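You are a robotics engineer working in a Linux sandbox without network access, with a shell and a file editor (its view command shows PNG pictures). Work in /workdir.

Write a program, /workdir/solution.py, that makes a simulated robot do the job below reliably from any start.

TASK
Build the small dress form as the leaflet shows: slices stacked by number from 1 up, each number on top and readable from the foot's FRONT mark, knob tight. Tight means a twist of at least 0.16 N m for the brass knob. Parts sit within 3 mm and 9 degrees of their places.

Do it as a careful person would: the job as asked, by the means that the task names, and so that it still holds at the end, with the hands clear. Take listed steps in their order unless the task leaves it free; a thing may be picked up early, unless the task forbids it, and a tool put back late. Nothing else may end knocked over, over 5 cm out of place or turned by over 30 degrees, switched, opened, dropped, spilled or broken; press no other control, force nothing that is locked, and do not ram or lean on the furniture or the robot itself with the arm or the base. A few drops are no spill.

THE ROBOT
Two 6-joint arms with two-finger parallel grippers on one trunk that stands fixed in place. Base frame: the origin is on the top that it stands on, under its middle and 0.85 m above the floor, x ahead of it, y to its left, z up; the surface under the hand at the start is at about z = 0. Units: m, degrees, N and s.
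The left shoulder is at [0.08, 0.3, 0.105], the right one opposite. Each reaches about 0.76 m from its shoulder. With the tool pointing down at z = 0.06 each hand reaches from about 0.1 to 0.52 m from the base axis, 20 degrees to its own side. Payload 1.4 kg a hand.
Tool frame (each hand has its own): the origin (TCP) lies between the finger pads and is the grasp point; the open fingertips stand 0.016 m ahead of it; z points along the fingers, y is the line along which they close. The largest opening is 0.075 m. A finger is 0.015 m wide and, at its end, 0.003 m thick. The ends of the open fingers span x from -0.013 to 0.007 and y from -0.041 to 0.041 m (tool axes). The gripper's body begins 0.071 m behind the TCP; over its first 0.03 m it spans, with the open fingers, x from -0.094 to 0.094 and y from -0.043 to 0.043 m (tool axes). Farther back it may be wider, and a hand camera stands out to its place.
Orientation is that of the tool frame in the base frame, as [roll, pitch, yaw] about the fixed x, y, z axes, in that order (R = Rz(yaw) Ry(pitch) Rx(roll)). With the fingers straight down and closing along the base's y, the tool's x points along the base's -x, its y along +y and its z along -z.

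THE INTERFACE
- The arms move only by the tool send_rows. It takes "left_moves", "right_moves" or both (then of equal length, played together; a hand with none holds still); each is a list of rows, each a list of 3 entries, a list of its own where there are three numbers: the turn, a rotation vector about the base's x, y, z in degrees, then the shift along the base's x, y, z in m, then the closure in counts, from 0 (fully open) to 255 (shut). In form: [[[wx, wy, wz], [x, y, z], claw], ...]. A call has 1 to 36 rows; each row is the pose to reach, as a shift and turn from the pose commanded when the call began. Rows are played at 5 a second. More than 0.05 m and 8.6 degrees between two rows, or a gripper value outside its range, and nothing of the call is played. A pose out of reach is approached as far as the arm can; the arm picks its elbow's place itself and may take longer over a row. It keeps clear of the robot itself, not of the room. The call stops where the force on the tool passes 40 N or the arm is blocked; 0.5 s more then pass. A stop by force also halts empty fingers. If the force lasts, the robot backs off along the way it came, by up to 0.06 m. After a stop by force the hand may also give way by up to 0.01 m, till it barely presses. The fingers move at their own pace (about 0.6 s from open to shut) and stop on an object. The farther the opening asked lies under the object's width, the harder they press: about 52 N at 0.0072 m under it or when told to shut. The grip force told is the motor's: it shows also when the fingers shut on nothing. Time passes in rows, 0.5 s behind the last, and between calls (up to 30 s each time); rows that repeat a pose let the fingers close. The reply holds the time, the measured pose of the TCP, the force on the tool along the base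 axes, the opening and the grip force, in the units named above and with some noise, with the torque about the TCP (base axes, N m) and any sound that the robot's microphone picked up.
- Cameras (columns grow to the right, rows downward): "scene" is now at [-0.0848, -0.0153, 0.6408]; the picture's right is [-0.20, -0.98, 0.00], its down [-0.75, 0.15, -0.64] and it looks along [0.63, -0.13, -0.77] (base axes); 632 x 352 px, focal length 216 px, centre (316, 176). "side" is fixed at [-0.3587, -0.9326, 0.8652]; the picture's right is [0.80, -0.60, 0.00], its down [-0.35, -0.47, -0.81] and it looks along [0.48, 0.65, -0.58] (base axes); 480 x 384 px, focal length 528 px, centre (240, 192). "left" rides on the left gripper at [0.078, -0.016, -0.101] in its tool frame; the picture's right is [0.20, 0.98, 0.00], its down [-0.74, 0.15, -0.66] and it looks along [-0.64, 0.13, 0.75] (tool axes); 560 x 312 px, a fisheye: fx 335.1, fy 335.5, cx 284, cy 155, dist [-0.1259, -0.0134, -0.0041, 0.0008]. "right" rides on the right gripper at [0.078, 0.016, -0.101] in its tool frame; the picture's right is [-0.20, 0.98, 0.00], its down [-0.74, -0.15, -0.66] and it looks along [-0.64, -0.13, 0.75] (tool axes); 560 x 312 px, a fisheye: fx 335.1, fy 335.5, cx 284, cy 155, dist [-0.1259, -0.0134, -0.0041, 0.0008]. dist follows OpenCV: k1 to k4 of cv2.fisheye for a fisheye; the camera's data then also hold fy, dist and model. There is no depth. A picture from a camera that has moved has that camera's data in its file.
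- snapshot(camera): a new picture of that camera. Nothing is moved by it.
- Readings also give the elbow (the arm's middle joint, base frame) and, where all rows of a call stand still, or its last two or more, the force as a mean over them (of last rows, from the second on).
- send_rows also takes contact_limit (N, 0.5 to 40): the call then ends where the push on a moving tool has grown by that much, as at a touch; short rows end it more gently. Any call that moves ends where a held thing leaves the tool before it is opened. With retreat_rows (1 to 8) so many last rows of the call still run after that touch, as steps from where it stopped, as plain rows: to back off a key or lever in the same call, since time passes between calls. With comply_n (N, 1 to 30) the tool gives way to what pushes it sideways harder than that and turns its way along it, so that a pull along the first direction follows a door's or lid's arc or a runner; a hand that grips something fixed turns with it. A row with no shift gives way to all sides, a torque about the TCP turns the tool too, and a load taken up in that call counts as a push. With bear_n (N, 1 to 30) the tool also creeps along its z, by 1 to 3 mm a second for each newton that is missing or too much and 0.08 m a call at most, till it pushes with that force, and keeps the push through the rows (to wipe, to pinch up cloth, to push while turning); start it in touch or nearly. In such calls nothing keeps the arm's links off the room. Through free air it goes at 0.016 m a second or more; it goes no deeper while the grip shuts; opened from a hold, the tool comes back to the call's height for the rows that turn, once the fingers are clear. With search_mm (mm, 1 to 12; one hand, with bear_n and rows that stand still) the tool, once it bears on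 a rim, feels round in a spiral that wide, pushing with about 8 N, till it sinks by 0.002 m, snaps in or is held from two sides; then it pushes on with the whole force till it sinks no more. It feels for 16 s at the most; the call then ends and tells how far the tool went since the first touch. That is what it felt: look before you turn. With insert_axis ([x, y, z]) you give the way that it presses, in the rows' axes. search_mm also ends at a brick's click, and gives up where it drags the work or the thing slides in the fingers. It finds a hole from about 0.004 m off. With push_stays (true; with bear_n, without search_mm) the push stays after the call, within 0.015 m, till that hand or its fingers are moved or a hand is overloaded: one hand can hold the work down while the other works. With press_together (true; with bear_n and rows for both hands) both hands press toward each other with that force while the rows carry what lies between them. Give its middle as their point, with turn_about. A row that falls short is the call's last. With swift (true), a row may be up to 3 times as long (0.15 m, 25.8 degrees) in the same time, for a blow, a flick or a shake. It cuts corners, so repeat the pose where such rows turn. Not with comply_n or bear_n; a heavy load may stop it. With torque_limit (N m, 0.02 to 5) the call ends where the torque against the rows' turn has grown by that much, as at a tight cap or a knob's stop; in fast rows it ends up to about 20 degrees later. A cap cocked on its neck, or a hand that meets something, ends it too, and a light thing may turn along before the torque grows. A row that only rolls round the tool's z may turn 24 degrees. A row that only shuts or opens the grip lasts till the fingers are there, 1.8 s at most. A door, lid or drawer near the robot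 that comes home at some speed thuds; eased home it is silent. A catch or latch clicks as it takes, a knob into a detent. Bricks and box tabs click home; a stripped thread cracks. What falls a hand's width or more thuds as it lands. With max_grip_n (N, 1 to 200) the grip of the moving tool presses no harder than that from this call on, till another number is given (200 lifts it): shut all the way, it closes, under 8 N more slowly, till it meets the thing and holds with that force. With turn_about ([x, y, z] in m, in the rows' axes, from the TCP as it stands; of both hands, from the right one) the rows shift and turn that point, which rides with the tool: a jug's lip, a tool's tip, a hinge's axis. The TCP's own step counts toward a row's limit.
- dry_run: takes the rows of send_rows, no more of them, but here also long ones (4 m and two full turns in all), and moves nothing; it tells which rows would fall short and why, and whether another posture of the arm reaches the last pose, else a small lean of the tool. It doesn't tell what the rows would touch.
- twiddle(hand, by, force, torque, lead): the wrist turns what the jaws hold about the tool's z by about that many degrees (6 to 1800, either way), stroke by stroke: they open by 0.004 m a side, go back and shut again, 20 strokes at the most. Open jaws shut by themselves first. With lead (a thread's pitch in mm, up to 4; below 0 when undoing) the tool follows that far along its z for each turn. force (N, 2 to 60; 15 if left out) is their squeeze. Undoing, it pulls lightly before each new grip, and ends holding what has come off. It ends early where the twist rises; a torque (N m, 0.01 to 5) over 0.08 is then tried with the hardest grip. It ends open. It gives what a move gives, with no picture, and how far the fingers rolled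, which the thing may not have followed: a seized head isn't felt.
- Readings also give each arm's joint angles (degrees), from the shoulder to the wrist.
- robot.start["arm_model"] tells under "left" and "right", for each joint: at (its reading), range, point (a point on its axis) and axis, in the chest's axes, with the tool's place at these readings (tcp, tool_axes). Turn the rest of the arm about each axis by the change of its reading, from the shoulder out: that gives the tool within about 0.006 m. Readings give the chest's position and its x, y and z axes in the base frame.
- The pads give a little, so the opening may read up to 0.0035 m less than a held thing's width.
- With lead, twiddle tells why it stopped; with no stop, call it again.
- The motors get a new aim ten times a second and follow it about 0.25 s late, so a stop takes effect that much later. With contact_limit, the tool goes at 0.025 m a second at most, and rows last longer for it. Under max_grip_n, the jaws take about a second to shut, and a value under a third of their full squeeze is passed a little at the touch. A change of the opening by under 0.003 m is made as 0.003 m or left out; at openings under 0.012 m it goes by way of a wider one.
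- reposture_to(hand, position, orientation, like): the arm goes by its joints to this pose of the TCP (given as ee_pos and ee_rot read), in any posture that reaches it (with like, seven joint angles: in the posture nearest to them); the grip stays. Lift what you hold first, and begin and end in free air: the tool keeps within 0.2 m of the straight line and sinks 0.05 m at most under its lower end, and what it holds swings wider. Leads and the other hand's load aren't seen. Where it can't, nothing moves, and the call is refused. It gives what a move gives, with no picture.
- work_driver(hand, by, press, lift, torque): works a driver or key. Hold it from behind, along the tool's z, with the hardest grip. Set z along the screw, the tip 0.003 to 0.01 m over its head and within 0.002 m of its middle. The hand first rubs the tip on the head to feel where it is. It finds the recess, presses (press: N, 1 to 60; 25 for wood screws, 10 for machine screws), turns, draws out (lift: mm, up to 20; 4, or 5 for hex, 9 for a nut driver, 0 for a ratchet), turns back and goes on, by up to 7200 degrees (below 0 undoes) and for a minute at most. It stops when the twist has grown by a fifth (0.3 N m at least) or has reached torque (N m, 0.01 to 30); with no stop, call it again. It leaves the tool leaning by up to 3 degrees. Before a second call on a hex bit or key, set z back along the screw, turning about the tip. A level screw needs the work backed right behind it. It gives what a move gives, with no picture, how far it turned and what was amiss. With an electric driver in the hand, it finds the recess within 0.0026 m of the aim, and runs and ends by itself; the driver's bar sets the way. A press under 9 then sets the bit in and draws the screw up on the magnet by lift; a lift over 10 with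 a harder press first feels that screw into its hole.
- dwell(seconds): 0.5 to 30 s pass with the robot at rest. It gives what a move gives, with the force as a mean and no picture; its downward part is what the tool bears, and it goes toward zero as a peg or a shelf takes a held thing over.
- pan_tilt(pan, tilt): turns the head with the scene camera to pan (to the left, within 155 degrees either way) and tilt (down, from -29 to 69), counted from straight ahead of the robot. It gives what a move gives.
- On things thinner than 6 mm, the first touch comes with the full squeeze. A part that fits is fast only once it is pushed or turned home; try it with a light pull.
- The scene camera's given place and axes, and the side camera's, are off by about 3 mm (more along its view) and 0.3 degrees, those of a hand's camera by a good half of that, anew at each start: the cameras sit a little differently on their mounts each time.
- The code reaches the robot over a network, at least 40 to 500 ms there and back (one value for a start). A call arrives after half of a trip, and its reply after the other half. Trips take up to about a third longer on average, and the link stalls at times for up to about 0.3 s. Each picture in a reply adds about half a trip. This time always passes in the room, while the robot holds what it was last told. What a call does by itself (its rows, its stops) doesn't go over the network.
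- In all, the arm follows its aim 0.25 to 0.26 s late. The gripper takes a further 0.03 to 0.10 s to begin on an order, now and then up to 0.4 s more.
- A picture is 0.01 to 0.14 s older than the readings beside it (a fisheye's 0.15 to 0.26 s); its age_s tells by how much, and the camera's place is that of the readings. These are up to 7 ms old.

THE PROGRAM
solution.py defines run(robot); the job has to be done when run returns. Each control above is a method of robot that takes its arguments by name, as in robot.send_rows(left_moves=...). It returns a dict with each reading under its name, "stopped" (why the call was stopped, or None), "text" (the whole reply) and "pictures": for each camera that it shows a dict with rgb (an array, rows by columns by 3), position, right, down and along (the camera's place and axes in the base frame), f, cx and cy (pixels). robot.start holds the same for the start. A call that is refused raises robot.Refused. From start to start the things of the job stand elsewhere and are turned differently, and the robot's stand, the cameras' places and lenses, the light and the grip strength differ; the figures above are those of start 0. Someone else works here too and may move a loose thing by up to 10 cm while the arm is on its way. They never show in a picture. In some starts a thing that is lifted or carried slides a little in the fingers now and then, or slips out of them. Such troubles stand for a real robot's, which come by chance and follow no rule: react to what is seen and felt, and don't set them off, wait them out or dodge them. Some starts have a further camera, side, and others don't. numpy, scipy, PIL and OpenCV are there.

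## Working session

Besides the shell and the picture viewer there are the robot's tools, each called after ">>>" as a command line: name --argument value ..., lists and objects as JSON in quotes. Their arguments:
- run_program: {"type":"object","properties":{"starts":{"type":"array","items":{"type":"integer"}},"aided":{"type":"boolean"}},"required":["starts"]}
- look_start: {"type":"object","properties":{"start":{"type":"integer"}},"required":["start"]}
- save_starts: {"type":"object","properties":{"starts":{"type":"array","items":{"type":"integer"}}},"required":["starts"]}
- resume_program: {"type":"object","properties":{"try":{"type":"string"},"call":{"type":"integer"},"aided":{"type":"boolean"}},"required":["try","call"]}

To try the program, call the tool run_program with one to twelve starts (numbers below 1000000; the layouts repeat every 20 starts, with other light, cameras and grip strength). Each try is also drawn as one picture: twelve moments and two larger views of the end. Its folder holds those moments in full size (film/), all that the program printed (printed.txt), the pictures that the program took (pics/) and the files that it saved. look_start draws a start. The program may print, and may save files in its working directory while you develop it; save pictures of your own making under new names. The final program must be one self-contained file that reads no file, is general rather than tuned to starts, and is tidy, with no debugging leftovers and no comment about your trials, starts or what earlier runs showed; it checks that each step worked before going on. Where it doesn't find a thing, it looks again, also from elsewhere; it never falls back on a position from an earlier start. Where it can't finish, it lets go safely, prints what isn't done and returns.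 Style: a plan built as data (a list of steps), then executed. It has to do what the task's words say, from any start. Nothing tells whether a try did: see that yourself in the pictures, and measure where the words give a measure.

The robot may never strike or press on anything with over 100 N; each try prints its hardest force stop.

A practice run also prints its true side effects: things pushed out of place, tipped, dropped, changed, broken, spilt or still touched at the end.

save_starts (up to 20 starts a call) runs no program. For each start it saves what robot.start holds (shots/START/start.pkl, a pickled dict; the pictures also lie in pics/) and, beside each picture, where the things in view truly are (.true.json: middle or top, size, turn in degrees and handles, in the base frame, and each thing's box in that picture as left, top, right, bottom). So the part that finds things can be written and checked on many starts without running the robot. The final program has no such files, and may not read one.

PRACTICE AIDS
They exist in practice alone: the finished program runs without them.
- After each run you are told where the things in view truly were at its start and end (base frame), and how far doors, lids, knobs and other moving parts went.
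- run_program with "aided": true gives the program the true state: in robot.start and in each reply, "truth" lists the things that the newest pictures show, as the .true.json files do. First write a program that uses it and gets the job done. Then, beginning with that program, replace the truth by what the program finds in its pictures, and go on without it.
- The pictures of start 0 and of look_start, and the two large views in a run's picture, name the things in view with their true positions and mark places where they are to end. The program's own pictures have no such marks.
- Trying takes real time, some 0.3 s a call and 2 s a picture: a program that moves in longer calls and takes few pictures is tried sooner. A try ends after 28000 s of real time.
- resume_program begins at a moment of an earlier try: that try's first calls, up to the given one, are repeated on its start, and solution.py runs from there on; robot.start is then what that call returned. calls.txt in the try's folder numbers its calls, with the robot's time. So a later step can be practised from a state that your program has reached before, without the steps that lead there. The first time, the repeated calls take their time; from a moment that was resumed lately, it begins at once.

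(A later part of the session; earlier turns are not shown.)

```bash
cd /workdir; cat runs/018_start13/out.txt | grep -v '^ *[~^]*$' | cut -c1-170 | awk '/STEP 6/{p=1} /STEP 9/{p=0} !p' | head -150
```

```text
STEP 0 ('survey', 'right') 0.0
#34 found {'slice 11': 0.99, 'cap': 0.99, 'hem': 0.98, 'slice 5': 0.98, 'neck': 0.97, 'slice 2': 0.97, 'foot': 0.92, 'slice 9': 0.92, 'column': 0.92, 'knob': 0.86}
#34 survey right [ 0.01  0.39 -1.01  0.8   0.78 -0.23 -0.73  0.04 -0.59  0.02 -0.2  -0.01  1.4   2.54 -6.39  0.1  -1.1 ] shift [ 0.    0.   -0.86] foot [274.83 -26.86  36
== checkpoint 34
STEP 1 ('survey', 'left') 64.1
#69 found {'slice 13': 0.99, 'slice 3': 0.98, 'slice 1': 0.98, 'slice 10': 0.97, 'slice 8': 0.97, 'slice 7': 0.96, 'slice 4': 0.95, 'slice 6': 0.94, 'slice 12': 0.93, 'fo
#69 survey left [ 0.    0.29 -0.34  3.89 -0.71 -4.63 -0.61  1.56  1.1   0.11 -0.35 -0.01 19.26 -0.13 -6.84  0.1  -1.09] shift [ 2.54  1.42 -0.4 ] foot [272.29 -28.27  36.
== checkpoint 69
STEP 2 ('plant',) 150.0
#73 relook foot 0.95 [274.6  -26.72  35.57] -84.1 by [-0.23  0.14 -0.43]
#78 sight 2 0.87 [ 389.2  -426.17  261.  ] 89.2 tilt 0.4 by [-0.91  0.85  0.  ]
#81 grip spine 0.0116 [-137.08    0.86  -64.96]
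#89 insert [0 0 0] depth 7.3
#90    depth 25.7
== checkpoint 93
STEP 3 ('find_all',) 230.0
== checkpoint 93
STEP 4 ('stack', 'column') 230.0
#100 sight 3 0.86 [275.05 -28.84 261.63] 96.7 tilt 0.3 by [ 0.45 -2.12  1.07]
#100 carry knob right merit 8.0 heading 45 lean 0 roll -0 to yaw 0
#103 relook knob 0.80 [ 390.03 -358.32   32.04] 0.0 by [-0.   -2.07  1.14]
#106 at knob [0.23 0.65 1.54]
#107 grip knob 0.0291 [ 0.3  -0.42  1.53]
#110 gauge knob 0.93 [-2.72 -0.    2.28] [ 0.13 -0.86  0.  ]
#114 put knob [-0.44  2.15  5.95]
#118 relook knob 0.73 [147.74  30.05  24.39] -0.0 by [-1.82 -2.09  0.39]
#118 carry column right merit 8.0 heading -23 lean 0 roll 0 to yaw -90
#122 relook column 0.99 [ 364.62 -230.8    37.44] 112.4 by [-0.16 -0.81  0.07]
#125 at column [0.75 1.46 1.93]
#126 grip column 0.0304 [ 0.37 -1.43  1.92]
#130 gauge column 0.98 [-0.98  0.15 -0.18] [ 0.4   0.02 -0.01]
#134 put column [-0.57  1.73  4.99]
#138 relook column 0.93 [149.84  32.99  52.75] -89.8 by [ 2.67  1.21 -1.65]
#141 at column [ 1.28  0.28 -0.56]
#142 grip column 0.0306 [-4.17  1.    4.81]
#145 gauge column 0.63 [ 2.42 -0.29 -5.26] [-0.8  -1.45  0.87]
#148    stud 5.9
#149    sink 5.9 -> -3.7 [ 0.04 -1.8 ] [-0.6, -0.1, -1.4]
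#150    sink -3.7 -> -12.6 [ 0.11 -2.27] [-1.0, -0.8, -2.3]
#151    sink -12.6 -> -57.8 [ 0.53 -2.73] [1.2, 0.2, -0.5]
#152    sink -57.8 -> -103.5 [-0.4  -2.52] [-1.2, 0.2, -0.8]
#153    sink -103.5 -> -146.7 [ 0.75 -3.4 ] [-1.6, -0.2, -1.9]
#154    sink -146.7 -> -188.9 [ 0.1 -2.1] [0.4, -1.2, 0.4]
#155    sink -188.9 -> -217.6 [ 1.18 -1.98] [-0.1, -1.1, 0.0]
#156    sink -217.6 -> -226.4 [ 1.73 -1.65] [0.4, -1.6, 2.0]
#157    sink -226.4 -> -226.5 [ 1.69 -1.66] [0.4, -1.6, 1.6]
#157    seat -0.4
#161 check column 0.97 [2.12 1.71 0.7 ]
== checkpoint 161
STEP 5 ('stack', 'hem') 412.9
#168 sight 3 0.86 [274.2  -28.82 261.79] 96.0 tilt 0.4 by [-0.85  0.02  0.15]
#171 relook knob 0.80 [147.82  31.31  23.64] -0.0 by [ 0.08  1.26 -0.75]
#171 carry hem right merit 8.0 heading -90 lean -0 roll -0 to yaw -90
#174 relook hem 0.98 [ 306.33 -347.12   16.13] 89.7 by [ 1.12 -0.87 -0.02]
#177 at hem [0.54 0.23 0.27]
#178 grip hem 0.0576 [-0.45 -0.57  9.27]
#182 gauge hem 0.89 [-0.05  0.24 -0.52] [ 0.53  0.14 -0.11]
#186 put hem [-0.13  1.41  5.28]
#190 relook hem 0.97 [148.16  32.23  31.99] -89.8 by [ 0.47 -0.49 -0.65]
#193 at hem [0.   0.48 0.47]
#194 grip hem 0.0576 [ 1.17 -0.54  7.88]
#197 gauge hem 0.82 [-1.97 -0.03  0.02] [ 0.03 -1.37 -0.18]
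#200    stud 6.8
#201    sink 6.8 -> -3.4 [ 0.1  -1.14] [0.8, 0.5, 0.4]
#202    sink -3.4 -> -10.9 [-0.22 -1.23] [1.9, 0.3, 0.9]
#203    sink -10.9 -> -56.9 [ 0.34 -2.08] [1.4, 0.5, 0.4]
#204    sink -56.9 -> -102.7 [ 0.03 -3.16] [0.7, 0.4, 0.8]
#205    sink -102.7 -> -143.3 [ 0.   -2.97] [-0.3, 0.2, -0.8]
#206    sink -143.3 -> -184.4 [ 0.18 -2.09] [0.6, -1.1, -0.5]
#207    sink -184.4 -> -190.0 [ 0.9  -3.22] [1.1, -0.4, -0.3]
#208    sink -190.0 -> -196.6 [ 1.17 -1.15] [1.1, -1.3, 3.1]
#209    sink -196.6 -> -196.2 [ 2.32 -1.61] [-0.9, -0.7, 1.4]
#209    seat -0.0
#213 check hem 0.91 [ 2.64 -0.49  0.99]
== checkpoint 213
STEP 9 ('stack', 'slice 4') 1121.2
#421 sight 2 0.92 [270.72 -23.12 261.72] 94.7 tilt 1.7 by [-2.29  0.7  -0.62]
#425 relook knob 0.86 [149.15  30.17  22.09] -0.0 by [ 0.02  0.38 -0.34]
#425 carry slice 4 left merit 8.0 heading -90 lean 0 roll -0 to yaw -90
#428 relook slice 4 0.94 [223.21 189.82  20.32] -90.5 by [0.58 0.23 0.61]
#431 at slice 4 [-0.06 -0.37 -0.02]
#432 grip slice 4 0.0486 [ 0.36 -1.06  5.98]
#435 gauge slice 4 0.83 [-0.91  0.64  0.23] [ 0.85  0.58 -0.04]
#439 put slice 4 [-0.47 -1.28  3.02]
#444 relook slice 4 0.97 [146.64  27.61  35.09] -89.0 by [-2.04 -1.28  1.  ]
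#447 at slice 4 [ 0.77 -0.11 -0.71]
#448 grip slice 4 0.0486 [-2.93  1.84  6.09]
#451 gauge slice 4 0.89 [ 0.16  0.04 -0.06] [-0.11  0.95  0.21]
#454    stud 7.4
#455    sink 7.4 -> -0.7 [-0.49 -0.55] [-0.1, 0.4, -0.1]
#456    sink -0.7 -> -0.8 [1.93 0.4 ] [1.3, 0.2, 3.7]
#461    stud 6.3
#462    sink 6.3 -> -0.8 [ 0.33 -0.21] [0.0, 0.5, 0.1]
#463    sink -0.8 -> -0.4 [1.7  0.67] [0.8, -0.3, 2.4]
#468    stud 6.7
#469    sink 6.7 -> -0.6 [ 1.35 -0.36] [0.8, -0.1, 1.1]
#470    sink -0.6 -> -0.8 [2.38 0.63] [0.6, -0.1, 3.7]
#475    stud 13.4
#480    stud 7.3
#481    sink 7.3 -> -0.5 [0.06 0.2 ] [1.2, 0.1, 0.7]
#482    sink -0.5 -> -0.9 [1.82 0.62] [0.4, 0.0, 1.8]
Traceback (most recent call last):
  File "solution.py", line 1391, in run
    try: f(robot)
  File "solution.py", line 1410, in run
    print('STEP', i, step, b.reading['time']); getattr(B, step[0])(*step[1:]); checkpoint(b, (B, i + 1))
  File "solution.py", line 1314, in stack
    raise Trouble("the %s did not go onto the spine" % name)
<run_path>.Trouble: the slice 4 did not go onto the spine
```

```bash
cd /workdir; tail -n +4 runs/018_start118/out.txt | grep -v '^ *[~^]*$' | cut -c1-200 | tail -32; tail -14 runs/018_start103/out.txt | grep -v '^ *[~^]*$'| cut -c1-170
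```

```text
== checkpoint 34
STEP 1 ('survey', 'left') 61.1
#68 found {'slice 13': 0.98, 'slice 12': 0.97, 'slice 3': 0.97, 'slice 7': 0.96, 'slice 6': 0.95, 'slice 4': 0.95, 'slice 1': 0.95, 'slice 8': 0.95, 'slice 10': 0.93, 'foot': 0.79}
#68 survey left [-0.01  0.05 -0.16 -0.71 -1.41  0.02 -0.61  0.35 -2.82 -0.02 -0.33 -0.01 -3.77  4.26 -2.37  0.1  -1.1 ] shift [-2.2   0.14  1.05] foot [282.89 -20.59  34.95] -90.53149761877307 None
== checkpoint 68
STEP 2 ('plant',) 137.1
#72 relook foot 0.94 [281.65 -20.17  33.49] -89.4 by [ 1.11  0.17 -2.51]
#77 sight 2 0.96 [ 389.63 -426.18  261.  ] 1.0 tilt 0.2 by [-0.53 -0.59 -0.  ]
#80 grip spine 0.0115 [-138.07    0.35  -63.94]
#88 insert [0 0 0] depth -3.6
#93 insert [-2 -2  0] depth 2.9
#98 insert [ 2 -2  0] depth 3.4
#103 insert [-2  2  0] depth 1.6
#108 insert [2 2 0] depth 3.1
#113 insert [-4 -4  0] depth 0.8
Traceback (most recent call last):
  File "solution.py", line 1391, in run
    try: f(robot)
  File "solution.py", line 1410, in run
    print('STEP', i, step, b.reading['time']); getattr(B, step[0])(*step[1:]); checkpoint(b, (B, i + 1))
  File "solution.py", line 1188, in plant
    self.insert()
  File "solution.py", line 1217, in insert
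    raise Trouble("the spine did not go into the socket")
<run_path>.Trouble: the spine did not go into the socket
  File "solution.py", line 1266, in fetch
    self.lay_out(name)
  File "solution.py", line 1254, in lay_out
    self.carry(name, self.things["knob"].p + part.size[2] * UP, yaw)
  File "solution.py", line 1122, in carry
    self.take(arm, name, grasp)
  File "solution.py", line 1028, in take
    raise Trouble("the fingers did not get around the %s" % name)
<run_path>.Trouble: the fingers did not get around the hem
```

```bash
cd /workdir; ls; wc -l src/*.py dev/*.py; cat src/10_geometry.py src/20_arm.py
```

```text
dev
pics
runs
shots
solution.py
src
start0
tmp
   108 src/10_geometry.py
   272 src/20_arm.py
   107 src/30_calibration.py
   184 src/40_fitting.py
   128 src/45_finding.py
   119 src/50_planning.py
   205 src/60_handling.py
   209 src/70_building.py
    39 dev/base0.py
    44 dev/base1.py
    28 dev/cam.py
    25 dev/cloud.py
    33 dev/collect.py
    45 dev/e10.py
    68 dev/e11.py
    61 dev/e12.py
    32 dev/e13.py
    65 dev/e14.py
    20 dev/e15.py
    13 dev/e16.py
     5 dev/e17.py
    35 dev/fake.py
    39 dev/fit2.py
    48 dev/fitmodel.py
    73 dev/harness.py
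    45 dev/kin.py
    29 dev/kin0.py
    49 dev/lib.py
    21 dev/prep.py
    83 dev/sfm.py
    14 dev/show.py
     9 dev/t1.py
    14 dev/t10.py
     5 dev/t11.py
    23 dev/t12.py
    14 dev/t13.py
    12 dev/t14.py
    20 dev/t15.py
    12 dev/t16.py
     8 dev/t17.py
     7 dev/t18.py
    16 dev/t19.py
    19 dev/t2.py
    31 dev/t20.py
    15 dev/t21.py
     7 dev/t22.py
    11 dev/t23.py
    14 dev/t24.py
     6 dev/t25.py
    21 dev/t26.py
     4 dev/t27.py
     9 dev/t3.py
    17 dev/t4.py
    25 dev/t5.py
     6 dev/t6.py
    18 dev/t7.py
     8 dev/t8.py
    32 dev/t9.py
  2629 total
import copy

import cv2
import numpy as np
from scipy import sparse
from scipy.sparse.csgraph import connected_components
from scipy.spatial.transform import Rotation

UP = np.array([0.0, 0.0, 1.0])


# ---------------------------------------------------------------- geometry

def skew(v):
    """Cross-product matrices of one or many vectors."""
    k = np.zeros(np.shape(v)[:-1] + (3, 3))
    k[..., 0, 1], k[..., 0, 2], k[..., 1, 2] = -v[..., 2], v[..., 1], -v[..., 0]
    return k - np.swapaxes(k, -1, -2)


def turn(vector):
    """Rotation matrices of one or many rotation vectors in radians."""
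    return Rotation.from_rotvec(vector).as_matrix()


def rotvec(matrix):
    return Rotation.from_matrix(matrix).as_rotvec()


def yawed(degrees):
    return turn(np.radians(degrees)[..., None] * UP)


def yaw_of(matrix):
    return np.degrees(np.arctan2(matrix[..., 1, 0], matrix[..., 0, 0]))


def wrap(degrees, period=360.0):
    return (degrees + period / 2) % period - period / 2


def tool(heading, lean):
    """Tool axes for fingers that lean from straight down toward a heading and close level."""
    return yawed(heading) @ turn(np.radians(lean)[..., None] * [0, -1, 0]) @ np.diag([-1.0, 1.0, -1.0])


def ahead(heading):
    return yawed(heading)[..., 0]


def combinations(*values):
    """One flat array for each list of values, together running through all their combinations."""
    return [a.ravel().astype(float) for a in np.meshgrid(*values, indexing="ij")]


def unit(v):
    return v / np.linalg.norm(v, axis=-1, keepdims=True)


class View:
    """A picture with its lens and the camera's place (p) and axes (columns of R)."""

    def __init__(self, picture):
        self.rgb = picture["rgb"]
        self.p = np.array(picture["position"], float)
        axes = np.array([picture["right"], picture["down"], picture["along"]]).T
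        self.R = Rotation.from_matrix(axes).as_matrix()
        self.f = np.array([picture["f"], picture.get("fy", picture["f"])])
        self.centre = np.array([picture["cx"], picture["cy"]])
        self.dist = np.array(picture["dist"]) if picture.get("model") == "fisheye" else None
        self.free = np.ones(self.rgb.shape[:2], np.uint8)

    def sample(self, pixels):
        """Colours at a two-dimensional array of pixel places."""
        return cv2.remap(self.rgb, pixels.astype(np.float32), None, cv2.INTER_LINEAR).astype(np.float32)

    def sees(self, points):
        """Which points lie in the picture and not behind the hand's own fingers."""
        column, row = np.moveaxis(np.round(self.project(points)).astype(int), -1, 0)
        height, width = self.free.shape
        inside = (column > 3) & (column < width - 4) & (row > 3) & (row < height - 4)
        return inside & (self.free[row * inside, column * inside] > 0)

    def quality(self, points):
        """From 0 to 1, how steeply and closely points are seen."""
        way = self.p - points
        return self.sees(points) * unit(way)[..., 2] ** 3 * np.minimum(1, 0.2 / np.linalg.norm(way, axis=-1))

    def bend(self, angle):
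        if self.dist is None:
            return np.tan(np.minimum(angle, 1.5))
        return angle * np.polyval(np.r_[self.dist[::-1], 1.0], angle * angle)

    def project(self, points):
        local = (points - self.p) @ self.R
        side = np.maximum(np.hypot(local[..., 0], local[..., 1]), 1e-12)
        angle = np.minimum(np.arctan2(side, local[..., 2]), 1.35)
        return local[..., :2] * (self.bend(angle) / side)[..., None] * self.f + self.centre

    def rays(self, pixels):
        """Unit rays through pixels, in the camera's own axes."""
        flat = (pixels - self.centre) / self.f
        radius = np.maximum(np.hypot(flat[..., 0], flat[..., 1]), 1e-12)
        angles = np.linspace(0, 1.35, 2000)
        angle = np.interp(radius, self.bend(angles), angles)
        return np.concatenate([flat * (np.sin(angle) / radius)[..., None], np.cos(angle)[..., None]], -1)


# ---------------------------------------------------------------- the arms

JOINTS = [0, 1, 3, 4, 5, 6]
FRICTION = np.array([0.48, 1.05, 1.05, 1.15, 1.0, 0.85])      # degrees that a joint trails its aim
PLAY = np.array([0.17, 0.057, 0.017, 0.02, 0.11, 0.074])      # degrees that a link trails its motor
SAG = np.array([0.0, 0.05, 0.08, 0.15, 0.45, 0.0])            # degrees per N m of weight
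DROOP = np.array([0.0, 0.16, 0.27, 0.0, 0.0, 0.0])            # degrees that a motor rests off its aim
STIFFNESS = np.radians([80.0, 80.0, 80.0, 10.0, 10.0, 10.0])  # N m per degree
ROCKING = np.array([1, -1, 1, -1, 1, 1]) * FRICTION
OPEN = 0.075
LINK = 0.048

# What calibration finds: joint offsets (degrees), the camera's shift (mm) and turn (degrees) on its
# mount, and the arm's shift (mm) and tilt (degrees) on the trunk; usual values and their spread.
ERROR_MEAN = np.r_[np.zeros(15), 0.1, -1.1]
ERROR_SPREAD = np.array([0.4] + [2.0] * 5 + [1.5] * 3 + [0.2] * 3 + [20.0] * 3 + [0.2] * 2)

# Balls (x, y, z, radius) that cover the hand, in tool axes; a finger's y counts from its pad.
FINGER = np.array([[0, 2, 10, 6], [-3, 4, -3, 8], [-6, 6, -18, 11], [-20, 6, -22, 10], [-8, 10, -38, 14],
                   [-32, 10, -40, 14], [-10, 14, -58, 17], [-42, 14, -58, 17], [-75, 14, -60, 16]]) * 1e-3
PALM = np.array([[-15, -22, -82, 23], [-15, 22, -82, 23], [-72, -22, -84, 23], [-72, 22, -84, 23],
                 [-44, 0, -110, 34], [-44, 0, -145, 34], [-44, 0, -180, 34],
                 [15, 8, -120, 14], [50, 13, -117, 14], [88, 18, -112, 18]]) * 1e-3

# Corners of what the hand hides from its own camera.
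FINGER_HULL = np.array([[6, 0, 16], [6, 3, 16], [-7, 0, 16], [-7, 3, 16], [7, 0, -60], [7, 29, -52], [7, 29, -62],
                        [-55, 0, -43], [-60, 24, -48], [-80, 0, -60], [-90, 24, -60]]) * 1e-3
PALM_HULL = np.array([[x, y, z] for x in (8, -90) for y in (-50, 50) for z in (-66, -95)]) * 1e-3


class Trouble(Exception):
    """A step did not work."""


class Chain:
    """Kinematics of six joints, given by their axes at the angles zero."""

    def __init__(self, zero, points, axes, tcp, tool_axes):
        self.zero, self.points, self.axes, self.tcp, self.tool_axes = zero, points, axes, tcp, tool_axes

    def corrected(self, errors):
        tilt = turn(np.radians([errors[15], errors[16], 0]))
        shift = self.points[0] - tilt @ self.points[0] + errors[12:15] * 1e-3
        return Chain(self.zero - errors[:6], self.points @ tilt.T + shift, self.axes @ tilt.T,
                     tilt @ self.tcp + shift, tilt @ self.tool_axes)

    def frames(self, q):
        """Tool pose, joint axes and points on them, for one set of joint angles or many."""
        angles, k = np.radians(q - self.zero)[..., None, None], skew(self.axes)
        steps = np.eye(3) + np.sin(angles) * k + (1 - np.cos(angles)) * (k @ k)
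        R, t, axes, points = np.eye(3), np.zeros(np.shape(q)[:-1] + (3,)), [], []
        for i, (axis, point) in enumerate(zip(self.axes, self.points)):
            points.append(R @ point + t)
            R = R @ steps[..., i, :, :]
            axes.append(R @ axis)
            t = points[-1] - R @ point
        return R @ self.tcp + t, R @ self.tool_axes, np.stack(axes, -2), np.stack(points, -2)

    def forward(self, q):
        return self.frames(q)[:2]

    def azimuth(self, p):
        return np.degrees(np.arctan2(p[..., 1] - self.points[0, 1], p[..., 0] - self.points[0, 0]))

    def solve(self, p, R, q=None):
        """Joint angles of one or many tool poses; not a number where there are none."""
        if q is None:
            q = np.zeros(p.shape[:-1] + (6,)) + [0, 5, 90, 55, 90, 0]
            q[..., 0] = self.azimuth(p - 0.17 * R[..., 2]) * np.sign(self.axes[0, 2])
            q[..., 5] = yaw_of(R @ self.forward(q)[1].swapaxes(-1, -2)) * np.sign(self.axes[5, 2])
        for _ in range(16):
            at, turned, axes, points = self.frames(q)
            error = np.concatenate([p - at, 0.2 * rotvec(R @ turned.swapaxes(-1, -2))], -1)
            solved = np.abs(error).max(-1, keepdims=True) < 2e-6
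            if solved.all():
                break
            rates = np.concatenate([np.cross(axes, at[..., None, :] - points), 0.2 * axes], -1)
            step = np.linalg.solve(rates @ rates.swapaxes(-1, -2) + 1e-6 * np.eye(6), rates @ error[..., None])[..., 0]
            q = q + np.degrees(step / np.maximum(1, np.abs(step).max(-1, keepdims=True) / 0.45))
        return np.where(solved, q, np.nan)


class Arm:
    """One arm: its calibration, and moves given as true poses of the tool."""

    def __init__(self, bot, name):
        self.bot, self.name = bot, name
        model, chest = bot.reading["arm_model"][name], np.array(bot.reading["chest position"])
        self.model = Chain(np.array(model["at"])[JOINTS], np.array(model["point"])[JOINTS] + chest,
                           unit(np.array(model["axis"])[JOINTS]), np.array(model["tcp"]) + chest,
                           Rotation.from_matrix(np.array(model["tool_axes"]).T).as_matrix())
        self.limits = np.array(model["range"])[JOINTS]
        self.range = self.limits[:, 0] + [5, 5, 5, 5, 25, 5], self.limits[:, 1] - [5, 5, 5, 5, 25, 5]
        self.side = np.sign(self.model.points[0, 1])
        p, R = self.read_pose()
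        camera = View(bot.reading["pictures"][name])
        self.mount = R.T @ (camera.p - p), R.T @ camera.R
        self.claw, self.load = 0, 0.0
        self.held = self.origin = self.way_out = None
        self.command = self.motors()
        self.aim = self.joints()
        self.anchor = self.aim, p
        self.correct(ERROR_MEAN)
        self.eye = self.placed(camera, self.aim, OPEN)

    def correct(self, errors):
        self.errors, self.true = errors, self.model.corrected(errors)

    def room(self, q):
        """Degrees left to the nearest joint limit."""
        return np.nan_to_num(np.minimum(q - self.limits[:, 0], self.limits[:, 1] - q), nan=-90).min(-1)

    def balls(self, qs, width):
        """Middles and radii of balls that cover the hand, what it holds and the arm, at many joint angles."""
        p, R, axes, points = self.true.frames(qs)
        finger = FINGER + [0, width / 2, 0, 0]
        hand = np.vstack([finger, finger * [1, -1, 1, 1], PALM * [1, -self.side, 1, 1]])
        if self.held is not None:
            hand = np.vstack([hand, self.held.balls()])
        links = np.concatenate([[points[:, 4] - 0.02 * axes[:, 4]], np.linspace(points[:, 2], points[:, 3], 6),
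                                [0.8 * points[:, 2] + 0.2 * points[:, 1]]]).swapaxes(0, 1)
        return (np.concatenate([p[:, None] + hand[:, :3] @ R.swapaxes(1, 2), links], 1),
                np.r_[hand[:, 3], np.full(links.shape[1], LINK)])

    def weight(self, q):
        """Torque of the arm's own weight about each joint."""
        p, R, axes, points = self.model.frames(q)
        masses = [(1, 1.3, (points[1] + points[2]) / 2), (2, 0.9, (points[2] + points[3]) / 2),
                  (3, 0.45, points[4]), (5, 0.9, p - R @ [0.044, 0, 0.1])]
        return sum((np.arange(6) <= joint) * (axes * np.cross(centre - points, -9.81 * mass * UP)).sum(1)
                   for joint, mass, centre in masses)

    def effort(self, q, force, at=(0, 0, 0), torque=(0, 0, 0)):
        """Degrees to add to the joints' aims so that a point of the tool exerts a force and a torque."""
        p, R, axes, points = self.true.frames(q)
        return (np.cross(axes, p + R @ at - points) @ force + axes @ torque) / STIFFNESS

    def read_pose(self):
        reading = self.bot.reading
        return (np.array(reading[self.name + "_ee_pos"]),
                Rotation.from_euler("xyz", reading[self.name + "_ee_rot"], degrees=True).as_matrix())

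    def motors(self):
        rough = np.array(self.bot.reading[self.name + "_joint angles"])[JOINTS]
        fine = self.model.solve(*self.read_pose(), rough)
        return fine if np.abs(fine - rough).max() < 0.6 else rough

    def joints(self):
        """Joint angles behind the gears."""
        q = self.motors()
        return q + SAG * self.weight(q) - PLAY * np.clip((self.command - q) / FRICTION, -1, 1)

    def pose(self):
        return self.true.forward(self.joints())

    def holding(self, p, R):
        """The tool's pose that gives the held thing a pose."""
        axes = R @ self.held.R.T
        return p - axes @ self.held.p, axes

    def width(self):
        return self.bot.reading[self.name + "_gripper_width"]

    def camera(self, q, errors):
        p, R = self.model.corrected(errors).forward(q)
        return p + R @ (self.mount[0] + errors[6:9] * 1e-3), R @ turn(np.radians(errors[9:12])) @ self.mount[1]

    def send(self, commands, **options):
        """Play motor angles as rows; False if the robot stopped short."""
        rows, last = [], self.command
        for q in commands:
            q = np.clip(q, self.limits[:, 0] + 0.3, self.limits[:, 1] - 0.3)
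            (p0, R0), (p1, R1) = self.model.forward(last), self.model.forward(q)
            count = int(max(np.linalg.norm(p1 - p0) / 0.045, np.degrees(np.linalg.norm(rotvec(R1 @ R0.T))) / 8)) + 1
            rows += list(np.linspace(last, q, count + 1)[1:])
            last = q
        for batch in np.array_split(rows, (len(rows) + 35) // 36):
            p0, R0 = self.model.forward(self.command)
            moves = [[np.degrees(rotvec(R @ R0.T)).tolist(), (p - p0).tolist(), self.claw]
                     for p, R in map(self.model.forward, batch)]
            reply = self.bot.call("send_rows", **{self.name + "_moves": moves}, **options)
            self.command = batch[-1]
            if reply["stopped"] or any("out of reach" in key for key in reply):
                self.command = self.motors()
                self.aim = self.joints()
                return False
        return True

    def play(self, aims, extras):
        """Run through joint aims, each with an extra in degrees, bearing the load in the hand."""
        commands = [q - DROOP - SAG * self.weight(q) + self.effort(q, self.load * UP) + extra
                    for q, extra in zip(aims, extras)]
        if not self.send(commands):
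            raise Trouble("the %s arm was stopped" % self.name)
        self.aim = aims[-1]

    def line(self, p, R, step, start=None):
        """Joint aims along a straight line of the tool, step metres a row."""
        q = self.aim if start is None else start
        p0, R0 = self.true.forward(q)
        spin = rotvec(R @ R0.T)
        count = int(max(np.linalg.norm(p - p0) / step, np.linalg.norm(spin) * 0.22 / step)) + 1
        aims = []
        for share in np.arange(1, count + 1) / count:
            q = self.true.solve(p0 + (p - p0) * share, turn(spin * share) @ R0, q)
            if self.room(q) < 0:
                raise Trouble("the %s hand cannot reach" % self.name)
            aims.append(q)
        return aims

    def follow(self, aims, settle=False):
        """Run through aims, leading each joint by its friction; settle rocks the friction out at the end."""
        lead, extras, last = np.zeros(6), [], self.aim
        for q in aims:
            lead = np.clip(lead + (q - last) * 6, -FRICTION, FRICTION)
            extras.append(lead)
            last = q
        extras += [0.85 * lead, 0.7 * lead]
        if settle:
            extras += rocking(np.linspace(1.3, 0.55, 18)) + [np.zeros(6)]
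        self.play(list(aims) + [last] * (len(extras) - len(aims)), extras)

    def move(self, p, R, step=0.03, settle=False):
        self.follow(self.line(p, R, step), settle)

    def bear(self, aims, force=(0, 0, 0), at=(0, 0, 0), rock=1.0, torque=(0, 0, 0)):
        """Run through aims, rocking the joints, while a point of the tool exerts a force."""
        sizes = [rock] * len(aims) + [0]
        aims = list(aims) + [aims[-1]]
        self.play(aims, [self.effort(q, force, at, torque) + extra for q, extra in zip(aims, rocking(sizes))])

    def grip(self, width, rows=3, **options):
        """Open or shut the fingers where the hand is."""
        self.claw = int(round(255 * (1 - min(width, OPEN) / OPEN)))
        self.send([self.command] * rows, **options)
        return self.width()

    def look(self):
        view = View(self.bot.call("snapshot", camera=self.name)["pictures"][self.name])
        return self.placed(view, self.joints(), self.width())

    def placed(self, view, q, width):
        """A view of this hand's camera with its calibrated place and the fingers masked."""
        view.joints, (view.p, view.R) = q, self.camera(q, self.errors)
        p, R = self.true.forward(q)
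        finger = FINGER_HULL + [0, width / 2, 0]
        for corners in (finger, finger * [1, -1, 1], PALM_HULL):
            corners = np.linspace(corners[:, None], corners[None], 5).reshape(-1, 3)
            cv2.fillConvexPoly(view.free, cv2.convexHull(view.project(p + corners @ R.T).astype(np.int32)), 0)
        view.free = cv2.erode(view.free, np.ones((9, 9)))
        return view


def rocking(sizes):
    """Extras that rock every joint to and fro by so many times its friction."""
    return [(-1) ** (i // 2) * size * ROCKING for i, size in enumerate(sizes)]


class Bot:
    """The robot with its latest readings."""

    def __init__(self, robot):
        self.robot, self.reading = robot, robot.start
        self.left, self.right = Arm(self, "left"), Arm(self, "right")

    def call(self, control, **arguments):
        reply = getattr(self.robot, control)(**arguments)
        if "left_ee_pos" in reply:
            self.reading = reply
        return reply
```

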